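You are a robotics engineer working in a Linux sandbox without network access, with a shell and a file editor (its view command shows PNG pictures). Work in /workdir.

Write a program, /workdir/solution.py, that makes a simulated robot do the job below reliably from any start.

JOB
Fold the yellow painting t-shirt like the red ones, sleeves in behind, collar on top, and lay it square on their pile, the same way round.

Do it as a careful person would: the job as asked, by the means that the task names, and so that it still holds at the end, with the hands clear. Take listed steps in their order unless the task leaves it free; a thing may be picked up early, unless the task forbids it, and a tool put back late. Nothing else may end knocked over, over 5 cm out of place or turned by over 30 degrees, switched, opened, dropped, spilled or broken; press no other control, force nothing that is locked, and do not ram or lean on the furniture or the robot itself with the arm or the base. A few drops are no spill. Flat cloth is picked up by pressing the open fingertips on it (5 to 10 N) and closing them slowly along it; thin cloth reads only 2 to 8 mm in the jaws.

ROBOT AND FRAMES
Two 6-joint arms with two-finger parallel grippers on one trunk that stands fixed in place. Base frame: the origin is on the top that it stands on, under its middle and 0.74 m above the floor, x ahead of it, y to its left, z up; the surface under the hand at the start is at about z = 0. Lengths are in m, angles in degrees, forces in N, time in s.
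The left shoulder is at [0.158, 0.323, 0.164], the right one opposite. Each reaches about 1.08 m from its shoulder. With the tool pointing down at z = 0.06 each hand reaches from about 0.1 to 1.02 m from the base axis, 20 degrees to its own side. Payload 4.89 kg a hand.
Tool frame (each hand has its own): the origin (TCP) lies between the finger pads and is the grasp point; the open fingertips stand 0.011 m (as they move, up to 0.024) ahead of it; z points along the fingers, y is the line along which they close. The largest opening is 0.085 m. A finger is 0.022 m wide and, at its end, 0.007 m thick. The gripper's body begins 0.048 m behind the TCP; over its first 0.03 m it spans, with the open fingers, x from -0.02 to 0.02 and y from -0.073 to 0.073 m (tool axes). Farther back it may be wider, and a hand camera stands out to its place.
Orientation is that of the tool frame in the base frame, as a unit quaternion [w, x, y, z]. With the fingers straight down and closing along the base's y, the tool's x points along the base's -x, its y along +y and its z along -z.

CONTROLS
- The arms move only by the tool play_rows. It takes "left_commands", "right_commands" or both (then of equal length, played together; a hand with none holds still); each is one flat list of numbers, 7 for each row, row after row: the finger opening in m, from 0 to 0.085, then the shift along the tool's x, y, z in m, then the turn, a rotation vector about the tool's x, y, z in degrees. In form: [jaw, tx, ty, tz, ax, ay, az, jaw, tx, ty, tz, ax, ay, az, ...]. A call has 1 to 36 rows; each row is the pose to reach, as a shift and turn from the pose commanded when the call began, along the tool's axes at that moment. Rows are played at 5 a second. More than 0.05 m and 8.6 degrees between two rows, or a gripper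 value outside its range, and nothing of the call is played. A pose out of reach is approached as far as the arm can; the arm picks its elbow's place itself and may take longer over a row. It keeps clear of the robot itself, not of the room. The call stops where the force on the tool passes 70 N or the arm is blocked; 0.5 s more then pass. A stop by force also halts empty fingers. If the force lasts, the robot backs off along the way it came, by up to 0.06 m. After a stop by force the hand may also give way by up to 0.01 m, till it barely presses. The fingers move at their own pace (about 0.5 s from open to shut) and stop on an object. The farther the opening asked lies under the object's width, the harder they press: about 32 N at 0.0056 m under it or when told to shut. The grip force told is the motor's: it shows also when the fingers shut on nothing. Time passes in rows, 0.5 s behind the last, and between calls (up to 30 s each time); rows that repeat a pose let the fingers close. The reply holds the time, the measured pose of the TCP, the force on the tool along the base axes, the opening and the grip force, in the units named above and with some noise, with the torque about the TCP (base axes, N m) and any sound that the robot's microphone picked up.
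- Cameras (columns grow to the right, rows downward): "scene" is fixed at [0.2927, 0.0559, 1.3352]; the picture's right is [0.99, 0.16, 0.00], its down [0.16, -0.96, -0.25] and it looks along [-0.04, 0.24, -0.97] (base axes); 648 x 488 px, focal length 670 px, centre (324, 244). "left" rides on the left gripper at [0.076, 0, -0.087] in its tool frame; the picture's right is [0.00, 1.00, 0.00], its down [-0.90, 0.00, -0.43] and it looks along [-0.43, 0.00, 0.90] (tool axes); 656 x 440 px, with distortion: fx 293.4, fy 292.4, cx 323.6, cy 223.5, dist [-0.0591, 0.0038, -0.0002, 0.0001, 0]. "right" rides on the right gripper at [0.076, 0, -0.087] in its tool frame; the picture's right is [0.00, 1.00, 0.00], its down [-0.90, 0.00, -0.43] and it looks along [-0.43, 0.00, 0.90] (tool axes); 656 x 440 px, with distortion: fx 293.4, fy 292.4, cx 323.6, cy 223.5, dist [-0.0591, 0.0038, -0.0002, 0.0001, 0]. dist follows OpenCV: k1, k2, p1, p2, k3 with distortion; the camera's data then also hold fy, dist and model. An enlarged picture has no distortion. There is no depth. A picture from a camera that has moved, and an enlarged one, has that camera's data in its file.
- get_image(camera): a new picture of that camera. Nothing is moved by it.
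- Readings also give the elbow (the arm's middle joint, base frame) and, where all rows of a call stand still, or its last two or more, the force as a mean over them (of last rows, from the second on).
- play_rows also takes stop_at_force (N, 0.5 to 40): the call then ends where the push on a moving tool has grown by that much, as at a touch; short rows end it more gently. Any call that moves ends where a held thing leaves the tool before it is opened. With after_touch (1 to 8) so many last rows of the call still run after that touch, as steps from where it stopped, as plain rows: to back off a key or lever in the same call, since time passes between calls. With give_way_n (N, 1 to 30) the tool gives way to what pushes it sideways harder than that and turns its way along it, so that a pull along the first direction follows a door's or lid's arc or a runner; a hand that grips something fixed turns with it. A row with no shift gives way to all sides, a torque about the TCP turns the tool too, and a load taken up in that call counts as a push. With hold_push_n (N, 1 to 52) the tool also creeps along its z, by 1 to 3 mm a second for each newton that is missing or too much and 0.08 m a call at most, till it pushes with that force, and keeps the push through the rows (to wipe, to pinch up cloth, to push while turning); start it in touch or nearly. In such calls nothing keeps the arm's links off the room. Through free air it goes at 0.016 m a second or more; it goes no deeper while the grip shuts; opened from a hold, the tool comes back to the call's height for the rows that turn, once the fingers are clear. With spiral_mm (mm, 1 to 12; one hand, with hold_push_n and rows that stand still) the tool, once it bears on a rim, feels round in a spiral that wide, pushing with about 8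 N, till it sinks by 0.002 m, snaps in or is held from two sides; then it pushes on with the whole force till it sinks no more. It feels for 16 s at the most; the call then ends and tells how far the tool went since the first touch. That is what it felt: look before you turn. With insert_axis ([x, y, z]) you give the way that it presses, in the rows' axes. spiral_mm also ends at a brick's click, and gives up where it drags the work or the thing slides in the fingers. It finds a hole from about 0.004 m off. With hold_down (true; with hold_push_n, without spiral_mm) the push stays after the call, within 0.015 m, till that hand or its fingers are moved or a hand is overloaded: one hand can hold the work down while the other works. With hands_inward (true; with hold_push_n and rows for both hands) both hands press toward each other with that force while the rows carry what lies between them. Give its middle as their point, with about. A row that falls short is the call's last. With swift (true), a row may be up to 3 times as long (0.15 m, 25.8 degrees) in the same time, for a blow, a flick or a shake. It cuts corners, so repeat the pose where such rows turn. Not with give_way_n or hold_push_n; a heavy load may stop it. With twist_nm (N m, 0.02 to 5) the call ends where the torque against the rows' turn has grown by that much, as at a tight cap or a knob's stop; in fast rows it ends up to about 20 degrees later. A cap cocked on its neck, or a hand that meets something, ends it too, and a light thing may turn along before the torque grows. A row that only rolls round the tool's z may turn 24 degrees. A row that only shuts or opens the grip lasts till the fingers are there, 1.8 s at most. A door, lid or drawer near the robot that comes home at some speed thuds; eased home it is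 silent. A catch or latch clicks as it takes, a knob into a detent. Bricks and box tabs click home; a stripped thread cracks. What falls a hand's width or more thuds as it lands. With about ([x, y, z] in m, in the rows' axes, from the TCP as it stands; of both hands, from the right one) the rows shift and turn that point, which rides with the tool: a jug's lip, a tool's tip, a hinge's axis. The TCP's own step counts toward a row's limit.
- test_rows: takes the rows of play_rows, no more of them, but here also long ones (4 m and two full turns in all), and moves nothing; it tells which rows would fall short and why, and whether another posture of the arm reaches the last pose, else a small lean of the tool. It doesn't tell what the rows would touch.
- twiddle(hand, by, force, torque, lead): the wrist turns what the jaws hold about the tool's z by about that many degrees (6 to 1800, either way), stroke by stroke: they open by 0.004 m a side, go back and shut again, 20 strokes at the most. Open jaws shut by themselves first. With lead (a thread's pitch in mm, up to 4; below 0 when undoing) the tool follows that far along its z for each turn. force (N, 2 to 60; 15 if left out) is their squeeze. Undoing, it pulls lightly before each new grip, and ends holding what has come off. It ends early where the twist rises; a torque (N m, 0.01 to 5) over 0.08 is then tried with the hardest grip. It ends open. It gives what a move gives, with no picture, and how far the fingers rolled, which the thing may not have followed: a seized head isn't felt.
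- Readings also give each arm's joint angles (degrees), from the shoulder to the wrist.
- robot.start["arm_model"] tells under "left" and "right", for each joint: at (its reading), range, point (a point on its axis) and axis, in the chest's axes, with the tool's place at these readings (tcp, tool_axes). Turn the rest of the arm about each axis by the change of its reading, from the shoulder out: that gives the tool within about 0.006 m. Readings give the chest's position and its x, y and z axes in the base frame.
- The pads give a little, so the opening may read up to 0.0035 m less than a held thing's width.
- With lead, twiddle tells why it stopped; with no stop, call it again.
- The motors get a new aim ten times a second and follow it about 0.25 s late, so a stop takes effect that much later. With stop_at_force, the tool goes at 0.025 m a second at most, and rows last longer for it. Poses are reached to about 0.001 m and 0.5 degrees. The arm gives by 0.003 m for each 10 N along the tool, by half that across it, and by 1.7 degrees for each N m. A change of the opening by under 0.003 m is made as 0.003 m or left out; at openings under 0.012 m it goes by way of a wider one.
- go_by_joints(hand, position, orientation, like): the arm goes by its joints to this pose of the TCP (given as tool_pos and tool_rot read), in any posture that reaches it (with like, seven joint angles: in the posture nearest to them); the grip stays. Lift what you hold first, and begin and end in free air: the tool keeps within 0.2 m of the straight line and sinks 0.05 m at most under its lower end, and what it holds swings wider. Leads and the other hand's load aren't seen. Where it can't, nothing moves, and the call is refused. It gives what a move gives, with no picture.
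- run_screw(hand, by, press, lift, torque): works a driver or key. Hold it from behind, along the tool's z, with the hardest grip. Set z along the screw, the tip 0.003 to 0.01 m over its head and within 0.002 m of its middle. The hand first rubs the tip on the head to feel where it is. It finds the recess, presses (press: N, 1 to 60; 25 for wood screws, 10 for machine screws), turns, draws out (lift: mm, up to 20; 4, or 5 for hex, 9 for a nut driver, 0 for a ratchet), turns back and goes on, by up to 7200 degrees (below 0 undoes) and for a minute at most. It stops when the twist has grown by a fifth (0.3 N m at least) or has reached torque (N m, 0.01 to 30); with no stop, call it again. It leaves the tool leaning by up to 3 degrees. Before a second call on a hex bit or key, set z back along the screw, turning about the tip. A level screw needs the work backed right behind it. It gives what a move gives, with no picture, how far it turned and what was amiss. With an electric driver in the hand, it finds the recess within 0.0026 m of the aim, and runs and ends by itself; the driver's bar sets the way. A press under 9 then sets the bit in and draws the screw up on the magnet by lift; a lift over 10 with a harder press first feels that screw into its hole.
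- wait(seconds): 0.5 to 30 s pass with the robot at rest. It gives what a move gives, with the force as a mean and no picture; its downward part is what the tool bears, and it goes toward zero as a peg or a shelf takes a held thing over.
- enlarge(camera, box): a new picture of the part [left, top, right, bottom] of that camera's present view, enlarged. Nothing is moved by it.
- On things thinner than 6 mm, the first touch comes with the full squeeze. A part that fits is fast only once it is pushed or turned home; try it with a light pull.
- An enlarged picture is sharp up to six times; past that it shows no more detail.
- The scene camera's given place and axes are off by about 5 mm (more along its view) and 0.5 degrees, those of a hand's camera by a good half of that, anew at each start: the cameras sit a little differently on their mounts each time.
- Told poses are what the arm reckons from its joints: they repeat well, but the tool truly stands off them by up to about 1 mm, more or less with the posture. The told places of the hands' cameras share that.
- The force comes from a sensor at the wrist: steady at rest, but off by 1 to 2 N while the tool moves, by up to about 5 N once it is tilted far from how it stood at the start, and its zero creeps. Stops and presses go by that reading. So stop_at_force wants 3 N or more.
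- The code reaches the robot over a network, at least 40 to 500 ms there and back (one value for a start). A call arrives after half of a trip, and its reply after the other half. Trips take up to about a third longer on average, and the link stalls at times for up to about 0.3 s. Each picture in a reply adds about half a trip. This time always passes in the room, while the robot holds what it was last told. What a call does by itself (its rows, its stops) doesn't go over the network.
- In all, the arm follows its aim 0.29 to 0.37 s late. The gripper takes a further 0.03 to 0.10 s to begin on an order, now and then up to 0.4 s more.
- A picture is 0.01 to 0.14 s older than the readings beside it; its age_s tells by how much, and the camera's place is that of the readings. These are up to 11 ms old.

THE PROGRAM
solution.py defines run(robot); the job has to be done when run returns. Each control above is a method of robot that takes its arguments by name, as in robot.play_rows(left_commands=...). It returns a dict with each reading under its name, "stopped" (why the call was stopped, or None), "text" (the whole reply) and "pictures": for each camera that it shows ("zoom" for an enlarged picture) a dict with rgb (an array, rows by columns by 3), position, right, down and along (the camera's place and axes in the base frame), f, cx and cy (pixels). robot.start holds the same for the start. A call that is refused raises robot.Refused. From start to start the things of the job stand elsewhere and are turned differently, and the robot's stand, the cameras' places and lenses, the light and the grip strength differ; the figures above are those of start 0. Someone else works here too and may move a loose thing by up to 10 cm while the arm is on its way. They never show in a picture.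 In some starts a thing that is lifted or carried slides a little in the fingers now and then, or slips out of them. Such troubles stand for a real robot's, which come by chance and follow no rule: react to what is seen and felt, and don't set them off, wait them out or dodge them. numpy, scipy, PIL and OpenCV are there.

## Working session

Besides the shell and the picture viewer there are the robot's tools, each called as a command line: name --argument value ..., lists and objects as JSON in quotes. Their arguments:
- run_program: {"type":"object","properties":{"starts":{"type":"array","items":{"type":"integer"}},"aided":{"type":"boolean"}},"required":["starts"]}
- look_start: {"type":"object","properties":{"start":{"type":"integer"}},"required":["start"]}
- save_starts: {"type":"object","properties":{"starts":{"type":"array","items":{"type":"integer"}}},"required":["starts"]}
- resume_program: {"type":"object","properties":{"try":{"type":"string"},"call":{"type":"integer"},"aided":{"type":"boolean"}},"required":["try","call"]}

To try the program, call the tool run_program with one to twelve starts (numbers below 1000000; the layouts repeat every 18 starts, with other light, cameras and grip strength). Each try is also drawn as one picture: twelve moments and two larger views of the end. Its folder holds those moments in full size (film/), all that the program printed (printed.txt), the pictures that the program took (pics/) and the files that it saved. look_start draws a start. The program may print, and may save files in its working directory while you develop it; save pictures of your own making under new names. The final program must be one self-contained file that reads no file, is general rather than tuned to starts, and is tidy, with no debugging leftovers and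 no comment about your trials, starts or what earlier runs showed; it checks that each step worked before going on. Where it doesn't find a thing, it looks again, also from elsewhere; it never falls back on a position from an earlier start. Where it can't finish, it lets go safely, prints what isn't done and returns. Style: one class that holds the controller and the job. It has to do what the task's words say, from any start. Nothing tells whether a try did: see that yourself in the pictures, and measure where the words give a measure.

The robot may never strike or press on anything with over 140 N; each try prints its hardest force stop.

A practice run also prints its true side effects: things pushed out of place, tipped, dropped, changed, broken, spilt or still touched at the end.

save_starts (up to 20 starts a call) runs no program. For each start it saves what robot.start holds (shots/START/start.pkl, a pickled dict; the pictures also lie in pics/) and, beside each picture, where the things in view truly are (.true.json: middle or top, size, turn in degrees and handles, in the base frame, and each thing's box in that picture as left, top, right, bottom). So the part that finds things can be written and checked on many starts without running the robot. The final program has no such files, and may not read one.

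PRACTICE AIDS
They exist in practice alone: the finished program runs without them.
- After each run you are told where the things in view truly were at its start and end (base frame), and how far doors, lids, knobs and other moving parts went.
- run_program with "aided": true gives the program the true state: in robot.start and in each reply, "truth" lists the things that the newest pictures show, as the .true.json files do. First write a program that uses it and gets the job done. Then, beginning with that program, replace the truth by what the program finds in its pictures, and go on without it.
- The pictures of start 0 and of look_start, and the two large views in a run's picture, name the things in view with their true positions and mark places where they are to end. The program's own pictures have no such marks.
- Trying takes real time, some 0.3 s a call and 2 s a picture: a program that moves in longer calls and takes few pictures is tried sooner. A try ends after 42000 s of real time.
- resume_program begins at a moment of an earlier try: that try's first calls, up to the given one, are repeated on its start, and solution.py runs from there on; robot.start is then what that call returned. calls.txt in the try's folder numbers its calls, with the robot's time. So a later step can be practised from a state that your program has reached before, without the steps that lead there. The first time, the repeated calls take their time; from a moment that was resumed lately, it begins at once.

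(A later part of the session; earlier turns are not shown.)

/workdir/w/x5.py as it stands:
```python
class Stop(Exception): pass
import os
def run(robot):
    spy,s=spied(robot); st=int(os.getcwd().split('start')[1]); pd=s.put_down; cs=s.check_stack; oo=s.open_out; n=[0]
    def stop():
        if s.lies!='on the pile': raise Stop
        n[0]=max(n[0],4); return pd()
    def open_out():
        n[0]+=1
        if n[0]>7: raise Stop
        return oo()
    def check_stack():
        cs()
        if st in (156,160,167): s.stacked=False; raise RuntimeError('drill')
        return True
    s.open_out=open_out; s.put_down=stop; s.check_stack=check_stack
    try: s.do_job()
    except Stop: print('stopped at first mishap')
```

View /tmp/m.png

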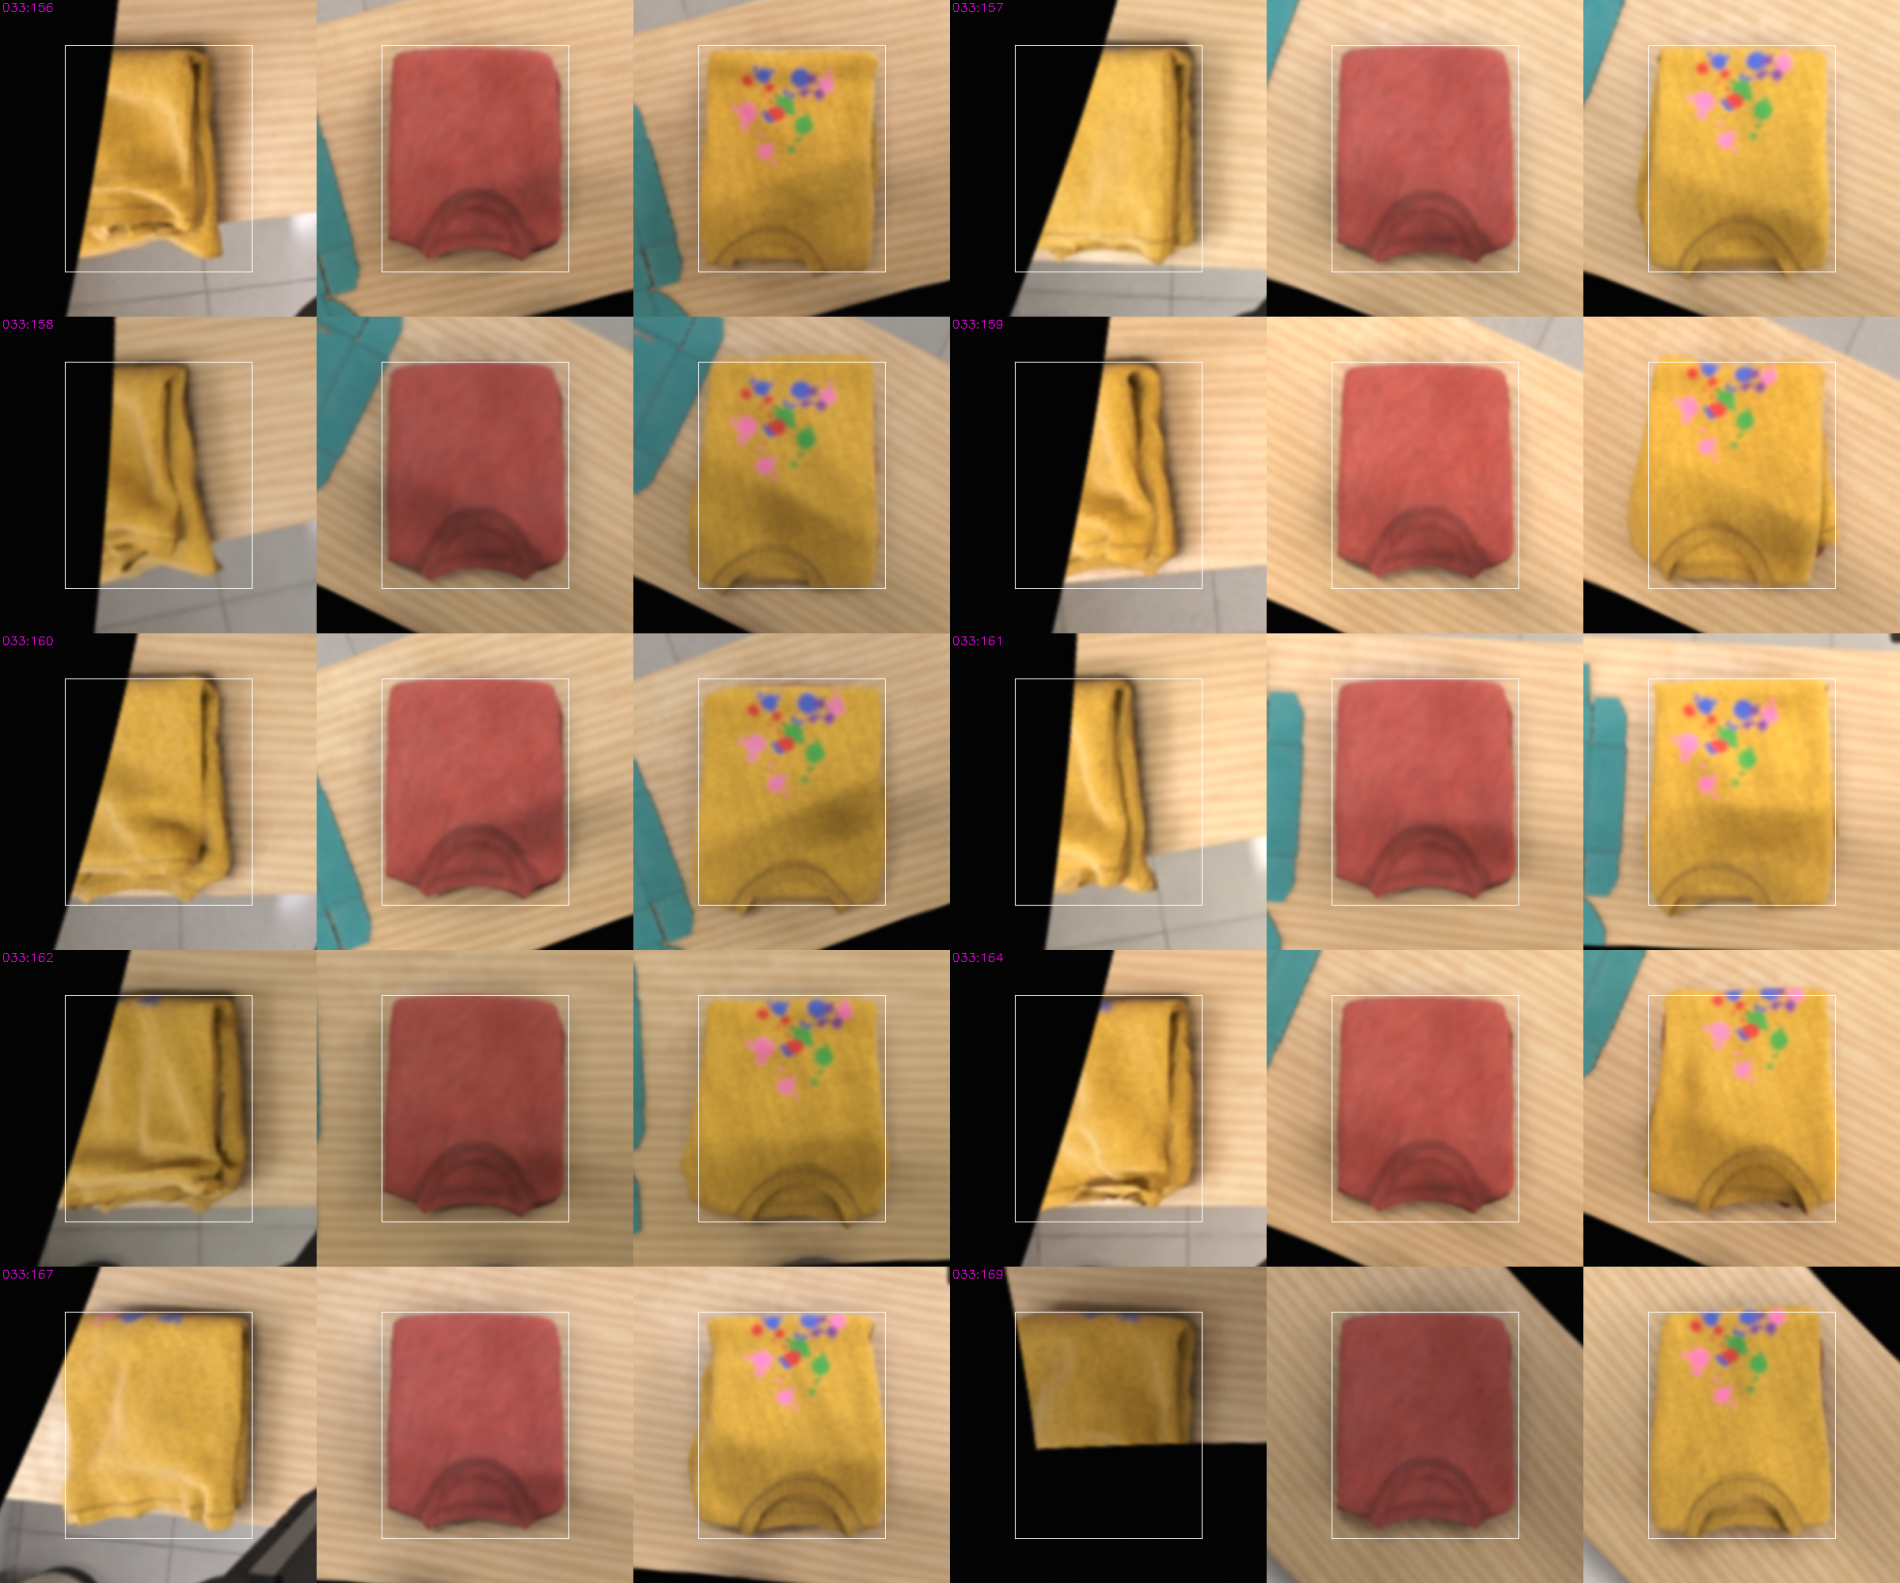

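```bash
cd /workdir/w; ls; cat mk.sh; wc -l head.py motion.py motion2.py see.py cloth.py pile.py shim.py x4.py x5.py; cat head.py
```

```text
cloth.py
d1.py
d2.py
d3.py
d4.py
d5.py
dbg.py
ed.py
g1.py
g2.py
g3.py
g4.py
g5.py
g6.py
g7.py
h1.py
h2.py
h3.py
h4.py
h5.py
head.py
heap.npy
keep.py
lg.sh
ll.sh
m.py
mk.sh
mm.py
mock.py
motion.py
motion2.py
necks.pkl
old
p1.py
pile.py
see.py
shapes.py
shim.py
sq.py
t1.py
t10.py
t11.py
t12.py
t13.py
t14.py
t2.py
t3.py
t4.py
t5.py
t6.py
t7.py
t8.py
t9.py
tv.py
tw.py
util.py
why.py
x1.py
x2.py
x3.py
x4.py
x5.py
x6.py
x7.py
x8.py
x9.py
#!/bin/bash
cd /workdir/w; cat head.py <(echo; echo) motion.py motion2.py see.py cloth.py pile.py shim.py $1 > ../solution.py; python3 -m py_compile ../solution.py
  292 head.py
  164 motion.py
   80 motion2.py
   83 see.py
  267 cloth.py
  259 pile.py
   45 shim.py
    2 x4.py
   18 x5.py
 1210 total
"""Fold the yellow t-shirt like the red ones and lay it square on their pile.

The shirt is opened out by its corners, laid face down, folded in at the sides and up from the
hem. Both hands then lift it by that last fold and lay it on the pile, which brings the collar
out on top. A pile that the two hands cannot work over is slid closer first and back afterwards.

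A hand's pose is [x, y, z, yaw, lean x, lean y, jaw]: the place of its shut fingertips, its turn
about the vertical, the way and angle by which its body leans from the upright, and its opening.
A step maps hands to poses, and a route is a list of steps. A frame is [x, y, angle] on the table.
"""
import itertools

import cv2
import numpy as np
from scipy.ndimage import distance_transform_edt
from scipy.optimize import least_squares
from scipy.spatial import cKDTree
from scipy.spatial.transform import Rotation

LEFT, RIGHT = HANDS = (0, 1)
NAME = ("left", "right")
SIDE = (1, -1)
X, Y = np.eye(2)

OPEN = 0.085
TIP = 0.024                                  # from the TCP to the shut fingertips
CAMERA = np.array([0.076, 0.0, -0.087])      # in the tool frame
DOWN = np.diag([-1.0, 1.0, -1.0])
ROW_SHIFT, ROW_TURN, CALL_ROWS = 0.049, 8.4, 36
TABLE_DEPTH = 0.794                          # from the wall to the open edge
TRAVEL_HEIGHT, HOVER_HEIGHT = 0.13, 0.08
WORK_SPOT = np.array([0.34, 0.0])
MOVES = 17

VIEW_ORIGIN, VIEW_CELLS, CELL = np.array([-0.06, -0.9]), (450, 900), 0.002

LENGTH, WIDTH, PILE_HEIGHT = 0.229, 0.189, 0.042     # of a folded shirt and of the pile


def mirrored(*edges):
    """Points along the given edges (from, to, count) and along their mirror images."""
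    half = np.vstack([np.linspace(*edge) for edge in edges])
    return np.vstack([half, half * [1, -1]])


# Outlines from the middle of the hem toward the collar: of the flat shirt without its sleeves, and
# with its sides folded in. That of a folded shirt is from its middle toward its fold.
FLAT_SHAPE = mirrored(((0, 0.01), (0, 0.14), 8), ((0.02, 0.1515), (0.21, 0.1515), 12),
                      ((0.378, 0.13), (0.415, 0.06), 7), ((0.419, 0.03), (0.415, 0.01), 2))
STRIP_SHAPE = mirrored(((0, 0.01), (0, 0.075), 6), ((0.02, 0.087), (0.36, 0.086), 18),
                       ((0.419, 0.03), (0.415, 0.01), 2))
PILE_SHAPE = mirrored(((0.111, 0.005), (0.108, 0.065), 7), ((0.09, 0.083), (-0.07, 0.088), 12),
                      ((-0.086, 0.075), (-0.1, 0.048), 3), ((-0.095, 0.035), (-0.09, 0.005), 3))


def unit(vector):
    return vector / np.linalg.norm(vector, axis=-1, keepdims=True)


def heading(angle):
    return np.array([np.cos(np.radians(angle)), np.sin(np.radians(angle))])


def bearing(vector):
    return np.degrees(np.arctan2(vector[1], vector[0]))


def nearest_turn(angle, to):
    return (angle - to + 180) % 360 - 180 + to


def axes(frame):
    return np.array([heading(frame[2]), heading(frame[2] + 90)])


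def to_table(frame, points):
    return frame[:2] + np.asarray(points) @ axes(frame)


def to_frame(frame, points):
    return (points - frame[:2]) @ axes(frame).T


def pose(place, height, yaw, lean=(0, 0), jaw=0.0):
    return np.array([*place, height, yaw, *lean, jaw], float)


def shifted(start, by=(0, 0), rise=0.0, lean=(0, 0), jaw=None):
    return pose(start[:2] + by, start[2] + rise, start[3], start[4:6] + lean,
                start[6] if jaw is None else jaw)


def at_height(start, height):
    return shifted(start, rise=height - start[2])


def easy_yaw(hand, yaw):
    """The same turn, counted so that it lies within the range of this hand's last joint."""
    return nearest_turn(yaw, -35 * SIDE[hand])


def touching_height(grip, jaw):
    """The height of a leaning pose at which the lowest corner of a finger is on the table."""
    pitch, roll = np.radians(np.abs(axes((0, 0, grip[3])) @ grip[4:6]))
    return 0.0105 * pitch + (jaw / 2 + 0.007) * roll


def tool_frames(poses):
    """TCP positions and tool orientations for an array of poses."""
    tilt = Rotation.from_rotvec(np.c_[-poses[:, 5], poses[:, 4], 0 * poses[:, 4]], degrees=True)
    turns = (tilt * Rotation.from_euler("z", poses[:, 3:4], degrees=True)).as_matrix() @ DOWN
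    return poses[:, :3] - TIP * turns[:, :, 2], turns


def running_turns(turns):
    """Rotation vectors for a series of turns, which run on past half a turn without a jump."""
    vectors = Rotation.from_matrix(turns).as_rotvec(degrees=True)
    for last, vector in zip(vectors, vectors[1:]):
        if np.linalg.norm(vector - last) > 180:
            vector -= 360 * unit(vector)
    return vectors


def arm_sizes(model, chest):
    """The base point and the link lengths of an arm, from the robot's own description."""
    point, axis = np.array(model["point"]), unit(np.array(model["axis"]) + 1e-12)
    across = unit(point[1] - point[0])
    return dict(base=point[0] + chest, shoulder=(point[1] - point[0]) @ across,
                upper=np.linalg.norm(np.cross(point[3] - point[1], across)),
                fore=np.linalg.norm(np.cross(point[4] - point[3], across)),
                offset=(point[5] - point[0]) @ across, wrist=abs((point[6] - point[5]) @ axis[5]),
                hand=abs((model["tcp"] - point[5]) @ axis[6]))


def top_view(picture, height):
    """The picture as the level plane at that height would look from straight above."""
    cells = np.indices(VIEW_CELLS).transpose(1, 2, 0) * CELL + VIEW_ORIGIN
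    rays = np.dstack([cells, np.full(VIEW_CELLS, height)]) - picture["position"]
    depth = np.maximum(rays @ picture["along"], 1e-3)
    u, v = rays @ picture["right"] / depth, rays @ picture["down"] / depth
    radius2 = np.minimum(u * u + v * v, 4)
    dist = picture.get("dist")
    k1, k2 = (0, 0) if dist is None else dist[:2]
    scale = 1 + radius2 * (k1 + radius2 * k2)
    column = picture["cx"] - 0.5 + picture["f"] * u * scale
    row = picture["cy"] - 0.5 + picture.get("fy", picture["f"]) * v * scale
    maps = [np.clip(m, -9, 9999).astype(np.float32) for m in (column, row)]
    view = cv2.remap(np.ascontiguousarray(picture["rgb"]), *maps, cv2.INTER_LINEAR)
    return cv2.GaussianBlur(view.astype(np.float32), (0, 0), 0.8) + 4


def yellow(view):
    red, green, blue = view.transpose(2, 0, 1)
    return (np.log(green / blue) > 0.58) & (red > green) & (green > 25)


def red(view):
    return (np.log(view[..., 0] / view[..., 1]) > 0.45) & ~yellow(view) & (view[..., 0] > 25)


def far_edge(views):
    """The x at which the wooden top ends ahead, where its warm colour drops along a whole line."""
    drops = 0
    for view in views:
        warmth, lit = np.log(view[..., 0] / view[..., 2]), view.min(axis=2) > 30
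        drops += np.clip(np.where(lit[:-4] & lit[4:], warmth[:-4] - warmth[4:], 0), 0, 0.3).sum(axis=1)
    x = VIEW_ORIGIN[0] + CELL * np.arange(2, VIEW_CELLS[0] - 2)
    return x[np.argmax(drops * (x > 0.45))]


def area(outline):
    return cv2.contourArea(outline.astype(np.float32))


def middle(outline):
    moments = cv2.moments((1000 * outline).astype(np.float32))
    return np.array([moments["m10"], moments["m01"]]) / moments["m00"] / 1000


def outline_of(mask, least=0.006):
    """The outline of the largest patch on the table, or None if none has the least area."""
    mask = cv2.morphologyEx(mask.astype(np.uint8), cv2.MORPH_CLOSE, np.ones((3, 3), np.uint8))
    contours = cv2.findContours(mask, cv2.RETR_EXTERNAL, cv2.CHAIN_APPROX_NONE)[0]
    outlines = [VIEW_ORIGIN + CELL * contour[:, 0, ::-1] for contour in contours]
    outlines = [o for o in outlines if area(o) > least and middle(o)[0] < 0.62]
    return max(outlines, key=area, default=None)


def inside(outline):
    """The cells of a top view that lie within the outline."""
    cells = np.round((outline - VIEW_ORIGIN) / CELL).astype(np.int32)[:, ::-1]
    return cv2.fillPoly(np.zeros(VIEW_CELLS, np.uint8), [cells], 1) > 0


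def sample(image, places):
    """The values of a top view at these places."""
    cells = np.round((places - VIEW_ORIGIN) / CELL).astype(int)
    return image[tuple(np.clip(cells, 0, np.subtract(VIEW_CELLS, 1)).T)]


def fit(shape, outline, frame):
    """The frame near the given one in which the shape lies best on the outline, and its gaps."""
    tree = cKDTree(outline)

    def gaps(trial):
        return tree.query(to_table(trial, shape))[0]

    for scale in (0.03, 0.006):
        frame = least_squares(gaps, frame, loss="cauchy", f_scale=scale, x_scale=[1, 1, 250]).x
    return frame, gaps(frame)


def extreme(outline, direction):
    return outline[np.argmax(outline @ direction)]


def around(outline, point, radius):
    """The places within the outline that lie within the radius of the point."""
    places = VIEW_ORIGIN + CELL * np.argwhere(inside(outline))
    return places[np.linalg.norm(places - point, axis=1) < radius]


def tips_of(outline):
    """The points at which the cloth sticks out, those with the least cloth about them first."""
    hull = cv2.convexHull(outline.astype(np.float32))[:, 0].astype(float)
    tips = []
    for tip in sorted(hull, key=lambda point: len(around(outline, point, 0.12))):
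        if all(np.linalg.norm(tip - other) > 0.05 for other in tips):
            tips.append(tip)
    return tips


def far_hem(outline):
    """The left and right corner of a hem that lies on the far side, or None if none lies so."""
    far = outline[outline[:, 0] > outline[:, 0].max() - 0.14]
    corners = np.array([extreme(far, (1, 0.6 * side)) + extreme(far, (1, 1.2 * side)) for side in SIDE]) / 2
    across = corners[LEFT] - corners[RIGHT]
    frame = np.array([*corners.mean(axis=0), bearing(across) + 90])
    half = np.linalg.norm(across) / 2
    shape = mirrored(((0, 0), (0, half), 8), ((0.015, half), (0.1, half), 5))
    gap, lopsided = (cKDTree(outline).query(to_table(frame, points))[0].mean()
                     for points in (shape, to_frame(frame, outline) * [1, -1]))
    return corners if 0.122 < half < 0.16 and gap < 0.018 and lopsided < 0.03 else None


def collar_of(outline, direction):
    """The middle between the two tips of the collar, at the shirt's end in that direction."""
    hull = cv2.approxPolyDP(cv2.convexHull(outline.astype(np.float32)), 0.003, True)[:, 0]
    sides = np.roll(hull, -1, axis=0) - hull
    return extreme((hull + sides / 2)[np.linalg.norm(sides, axis=1) > 0.07], direction)


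def centre_line(outline, frame, offset):
    """The frame, turned to run through the collar and at the offset from the middle of the body."""
    along, across = to_frame(frame, outline).T
    marks = [to_frame(frame, collar_of(outline, axes(frame)[0]))]
    for level in np.linspace(0.05, 0.21, 8):
        row = across[np.abs(along - level) < 0.006]
        marks.append((level, (row.max() + row.min()) / 2 + offset))
    slope, start = np.polyfit(*np.transpose(marks), 1)
    return np.array([*to_table(frame, (0, start)), frame[2] + np.degrees(slope)])


def overhang(outline, frame):
    """How far the outline reaches past the four sides of a folded shirt in that frame."""
    local = to_frame(frame, outline)
    return np.array([-local.min(axis=0), local.max(axis=0)]) - [LENGTH / 2, WIDTH / 2]


def sticking_out(outline):
    """How far any narrow part of the outline stands out from its body."""
    core = distance_transform_edt(inside(outline)) * CELL > 0.02
    return sample(distance_transform_edt(~core), outline).max() * CELL - 0.02


def painted(view, outline):
    """Whether the paint marks of the shirt's front show within the outline."""
    within = cv2.erode(inside(outline).astype(np.uint8), np.ones((9, 9), np.uint8)) > 0
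    marks = (view[..., 2] > view[..., 1]) | (view[..., 1] > 1.1 * view[..., 0])
    return (within & marks & (view.max(axis=2) > 50)).sum() * CELL ** 2 > 0.0003


def swing(start, end, rise):
    """Poses along the arc on which an edge of the cloth is turned over."""
    start = shifted(start, jaw=0)
    return [shifted(start + share * (end - start), rise=rise * height)
            for share, height in ((0.08, 0.35), (0.28, 0.8), (0.5, 1), (0.72, 0.8), (0.92, 0.35), (1, 0))]


def together(paths):
    """The route on which each hand follows its own list of poses."""
    return [dict(zip(paths, poses)) for poses in zip(*paths.values())]
```

```bash
cd /workdir/w; cat motion.py motion2.py
```

```text
class ShirtFolder:
    """The controller of the two arms and the job that they do."""

    def __init__(self, robot):
        self.robot = robot
        self.state = robot.start
        self.arms = [arm_sizes(robot.start["arm_model"][name], robot.start["chest position"])
                     for name in NAME]
        self.at = np.array([self.measured(hand, easy_yaw(hand, 0), OPEN) for hand in HANDS])
        self.holding = set()
        self.edge = far_edge(top_view(picture, 0) for picture in robot.start["pictures"].values())
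        self.facing = 1 if self.edge < 0.65 else -1      # the way along x from the wall across the table
        self.lies = "heaped"      # how the shirt was last put down
        self.trails = 0
        self.spreads = 0          # since it was last trailed
        self.misses = 0           # since it was last caught
        self.shirt = WORK_SPOT    # where the shirt is looked for first
        self.pile = None          # the pile's frame as last seen
        self.home = None          # its frame before it was slid
        self.stacked = False

    # The arms

    @property
    def walls(self):
        """The least and the greatest x that the arms may reach."""
        return (self.edge - TABLE_DEPTH, np.inf) if self.facing > 0 else (-np.inf, self.edge)

    def read(self, hand, what):
        return np.array(self.state[f"{NAME[hand]}_{what}"], float)

    def measured(self, hand, yaw, jaw):
        """The pose that the hand reports, with its yaw counted near the given one."""
        turn = Rotation.from_quat(np.roll(self.read(hand, "tool_rot"), -1)).as_matrix()
        along = turn[:, 2]
        lean = -along[:2] * np.degrees(np.arccos(min(1, -along[2]))) / (np.hypot(*along[:2]) + 1e-9)
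        leaned = tool_frames(pose((0, 0), 0, 0, lean)[None])[1][0]
        yaw = nearest_turn(-bearing(leaned.T @ turn[:, 0]), yaw)
        return np.array([*(self.read(hand, "tool_pos") + TIP * along), yaw, *lean, jaw])

    def links(self, hand, poses):
        """The arm at these poses: its parts as rows of balls (x, y, z, radius), how far back its
        elbow stands, and whether its joints reach."""
        arm = self.arms[hand]
        tcp, turns = tool_frames(poses)
        along = turns[:, :, 2]
        wrist = tcp - arm["hand"] * along
        x, y = (wrist - arm["base"])[:, :2].T
        swing = np.arctan2(y, x) + SIDE[hand] * np.arcsin(np.minimum(1, arm["offset"] / np.hypot(x, y)))
        ahead = np.c_[np.cos(swing), np.sin(swing), 0 * swing]
        aside = np.c_[np.sin(swing), -np.cos(swing), 0 * swing]
        out, across = unit(np.cross(aside, along)), SIDE[hand] * aside
        bend = wrist - arm["wrist"] * out
        forward, up = ((bend - arm["base"]) * ahead).sum(1), (bend - arm["base"])[:, 2]
        span = np.hypot(forward, up)
        cosine = (arm["upper"] ** 2 + span ** 2 - arm["fore"] ** 2) / (2 * arm["upper"] * span)
        slope = (np.arctan2(up, forward) + np.arccos(np.clip(cosine, -1, 1)))[:, None]
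        base = arm["base"] + 0 * wrist
        elbow = base + arm["upper"] * (np.cos(slope) * ahead + np.sin(slope) * [0, 0, 1])
        shoulder, cuff = arm["shoulder"] * across, bend - arm["offset"] * across
        camera = tcp + turns @ CAMERA

        def balls(*parts):
            rows = [np.linspace(np.c_[a, radius + 0 * x], np.c_[b, radius + 0 * x], count, axis=1)
                    for a, b, radius, count in parts]
            return np.concatenate(rows, axis=1)

        roll = np.degrees(np.arctan2((np.cross(out, turns[:, :, 0]) * along).sum(1),
                                     -(out * turns[:, :, 0]).sum(1)))
        roll = nearest_turn(roll, poses[:, 3] - np.degrees(swing))
        return dict(
            root=balls((base * [1, 1, 0.3], base, 0.07, 3), (base + shoulder / 2, base + shoulder * 1.15, 0.06, 3),
                       (base + shoulder, elbow + shoulder, 0.05, 9)),
            arm=balls((elbow, elbow + shoulder, 0.06, 4), (elbow, cuff, 0.04, 9)),
            wrist=balls((cuff, bend, 0.045, 4), (bend, wrist, 0.045, 3)),
            hand=balls((wrist, tcp - 0.08 * along, 0.044, 5), (camera, camera, 0.025, 1),
                       (tcp - 0.04 * along, tcp, 0.02, 2)),
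            rear=np.minimum(elbow[:, 0] - 0.053 * across[:, 0], elbow[:, 0] + 0.207 * across[:, 0])
            - 0.06 * np.abs(ahead[:, 0]),
            reaches=(np.hypot(x, y) > arm["offset"] + 0.03) & (span > 0.125)
            & (span < arm["upper"] + arm["fore"] - 0.012) & (np.abs(roll) < 170))

    @staticmethod
    def gap(first, second):
        """The least distance between two sets of balls, for each row."""
        apart = np.linalg.norm(first[:, :, None, :3] - second[:, None, :, :3], axis=3)
        return (apart - first[:, :, None, 3] - second[:, None, :, 3]).min(axis=(1, 2))

    def room(self, rows, cloth=None):
        """The least room that the arms have in these rows: from each other, the trunk, the walls,
        the table and any hanging cloth. It is below zero where they cannot go."""
        arms = [self.links(hand, rows[:, hand]) for hand in HANDS]
        if not all(arm["reaches"].all() and arm["rear"].min() > self.walls[0] for arm in arms):
            return -1.0
        moving = [np.concatenate([arm["arm"], arm["wrist"], arm["hand"]], axis=1) for arm in arms]
        least = [self.gap(*moving) - 0.005]
        for hand, arm in enumerate(arms):
            x, y, z, radius = moving[hand].T
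            least += [np.hypot(x, y) - radius - 0.05, self.walls[1] - x - radius, z - radius + 0.02,
                      self.gap(arm["wrist"], arm["root"][:, 3:]) - 0.044, self.gap(arm["hand"], arm["root"]) - 0.04,
                      self.gap(moving[1 - hand], arm["root"]) - 0.035]
            if cloth is not None:
                least.append(self.gap(np.concatenate([arm["root"], arm["arm"], arm["wrist"]], axis=1), cloth))
        return min(part.min() for part in least)

    def keep_off_wall(self, rows, ease):
        """The rows with each hand leaning forward by as much as keeps its elbow off the wall."""
        rows, index = rows.copy(), np.arange(len(rows))
        for hand in HANDS:
            extra = np.zeros(len(rows))
            for _ in range(20):
                leaning = rows[:, hand] + np.outer(extra, np.eye(7)[4])
                too_far = self.links(hand, leaning)["rear"] < self.walls[0] + 0.002
                if not too_far.any():
                    break
                extra += 2.5 * too_far
            rows[:, hand, 4] += (extra - ease * np.abs(index[:, None] - index)).max(axis=1)
        return rows

    @staticmethod
    def subdivide(start, rows, shift, turn):
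        """Rows from start through the given ones, none farther than shift and turn from the last."""
        rows = np.array([start, *rows])
        tcp, turns = tool_frames(rows.reshape(-1, 7))
        tcp, turns = tcp.reshape(-1, 2, 3), turns.reshape(-1, 2, 3, 3)
        change = np.diff(rows, axis=0)
        angles = np.maximum(np.linalg.norm(change[..., 3:6], axis=2), np.degrees(np.arccos(np.clip(
            (np.einsum("nhij,nhij->nh", turns[1:], turns[:-1]) - 1) / 2, -1, 1))))
        counts = np.maximum(np.linalg.norm(np.diff(tcp, axis=0), axis=2) / shift, angles / turn)
        result = []
        for first, last, count in zip(rows, rows[1:], np.ceil(counts.max(axis=1) + 1e-9).astype(int)):
            leg = np.linspace(first, last, count + 1)[1:]
            leg[..., 6] = last[:, 6]
            result.extend(leg)
        return np.array(result)

    def rows(self, route, shift=ROW_SHIFT, turn=ROW_TURN, start=None):
        """The poses of both hands along the route, row by row."""
        start = self.at if start is None else start
        corners = [start]
        for step in route:
            corners.append(np.array([step.get(hand, corners[-1][hand]) for hand in HANDS]))
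        rows = self.subdivide(start, corners[1:], 0.95 * shift, 0.95 * turn)
        return self.subdivide(start, self.keep_off_wall(rows, turn / 2), shift, turn)

    def commands(self, rows):
        """The rows as the robot takes them, for the hands that have something to do."""
        busy = [hand for hand in HANDS if np.abs(rows[:, hand] - self.at[hand]).max() > 1e-6]
        commands = {}
        for hand in busy or HANDS:
            tcp, turns = tool_frames(np.vstack([self.at[hand], rows[:, hand]]))
            table = np.c_[rows[:, hand, 6], (tcp[1:] - tcp[0]) @ turns[0], running_turns(turns[0].T @ turns[1:])]
            commands[f"{NAME[hand]}_commands"] = table.ravel().tolist()
        return commands

    def allowed(self, route):
        """Whether the robot says that it can follow the route from here."""
        rows = self.rows(route, 0.3, 60)
        rows = rows[np.unique(np.linspace(0, len(rows) - 1, CALL_ROWS).round().astype(int))]
        try:
            return "fall short" not in self.robot.test_rows(**self.commands(rows))["text"]
        except self.robot.Refused:
            return False

    def play(self, route, shift=ROW_SHIFT):
        """Move along the route. Raises RuntimeError where an arm is stopped or the cloth is lost."""
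        rows = self.rows(route, shift)
        while len(rows):
            batch, rows = rows[:CALL_ROWS], rows[CALL_ROWS:]
            self.state = self.robot.play_rows(**self.commands(batch))
            self.at = batch[-1].copy()
            stopped = self.state["stopped"]
            if stopped or self.error() > 0.015:
                reached = self.readings(batch[-1])
                row = np.abs((batch - reached)[..., :6] * [1, 1, 1, 0.005, 0.005, 0.005]).sum(axis=(1, 2)).argmin()
                self.at = self.readings(batch[row])
                if "left the tool" not in str(stopped):
                    raise RuntimeError(f"an arm did not get where it should ({stopped or 'it fell short'})")
                rest = [*batch[row + 1:], *rows]
                rows = self.subdivide(self.at, rest, shift, ROW_TURN) if rest else []
            if not all(self.has_cloth(hand) for hand in self.holding):
                raise RuntimeError("the shirt slipped out of a hand")

    def touch_down(self, route):
        """Move down along the route, but no farther than to a firm touch."""
        rows = self.rows(route, 0.012)
        self.state = self.robot.play_rows(**self.commands(rows), stop_at_force=15)
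        self.at = self.readings(rows[-1]) if self.state["stopped"] else rows[-1].copy()

    def readings(self, near):
        return np.array([self.measured(hand, near[hand, 3], near[hand, 6]) for hand in HANDS])

    def error(self):
        return np.linalg.norm((self.readings(self.at) - self.at)[:, :3], axis=1).max()

    def has_cloth(self, hand):
        return 0.001 < self.read(hand, "width") < 0.03

    def ways_to(self, goal):
        """Routes through free air to the poses of the goal, the simplest first."""
        def raised(step):
            return {hand: at_height(p, max(p[2], TRAVEL_HEIGHT)) for hand, p in step.items()}

        rest = {hand: pose((0.44, 0.3 * SIDE[hand]), 0.22, -70 * SIDE[hand], jaw=self.at[hand, 6])
                for hand in HANDS}
        up = raised({hand: shifted(p, 0.04 * (rest[hand] - p)[:2]) for hand, p in enumerate(self.at)})
        over = raised(goal)
        in_turn = [[{hand: p} for hand, p in order] for order in itertools.permutations(over.items())]
        for detour in ([], [rest], *([{hand: rest[hand]}] for hand in HANDS)):
            for across in ([over], *in_turn[:2 * len(goal) - 2]):
                route = [up, *detour, *across, {**up, **goal}]
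                yield [step for step in route if step is not up or self.at[:, 2].min() < TRAVEL_HEIGHT]

    def within_reach(self, route):
        """Whether the model lets the arms follow the route, once they stand at its first step."""
        first = np.array([route[0].get(hand, self.at[hand]) for hand in HANDS])
        start = self.keep_off_wall(first[None], 0)[0]
        return self.room(self.rows(route, 0.07, 20, start)) >= 0

    def reach(self, routes):
        """Go to the first step of the first route that can be followed; return it, or None."""
        least = np.clip(self.room(self.at[None]) - 0.005, -0.03, 0)
        for route in routes:
            if self.within_reach(route):
                ways = (way for way in self.ways_to(route[0]) if self.room(self.rows(way, 0.07, 20)) >= least)
                for way in itertools.islice(ways, 2):
                    if self.allowed(way + route[1:]):
                        self.play(way)
                        if self.error() > 0.0015:
                            self.at = self.readings(self.at)
                        return route
        return None

    def parking_places(self, hand):
        """Poses out of the other hand's way, the nearest to the work first."""
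        side = SIDE[hand]
        for place, height, yaw in (((0.42, 0.42), 0.2, -70), ((0.45, 0.65), 0.3, -30), ((0.3, 0.82), 0.36, 0)):
            yield pose((place[0], side * place[1]), height, side * yaw, jaw=self.at[hand, 6])

    def alone(self, hand, route):
        """The route of one hand, once for each place at which the other hand can wait."""
        for parked in self.parking_places(1 - hand):
            yield [{hand: route[0], 1 - hand: parked}, *({hand: p} for p in route[1:])]
```

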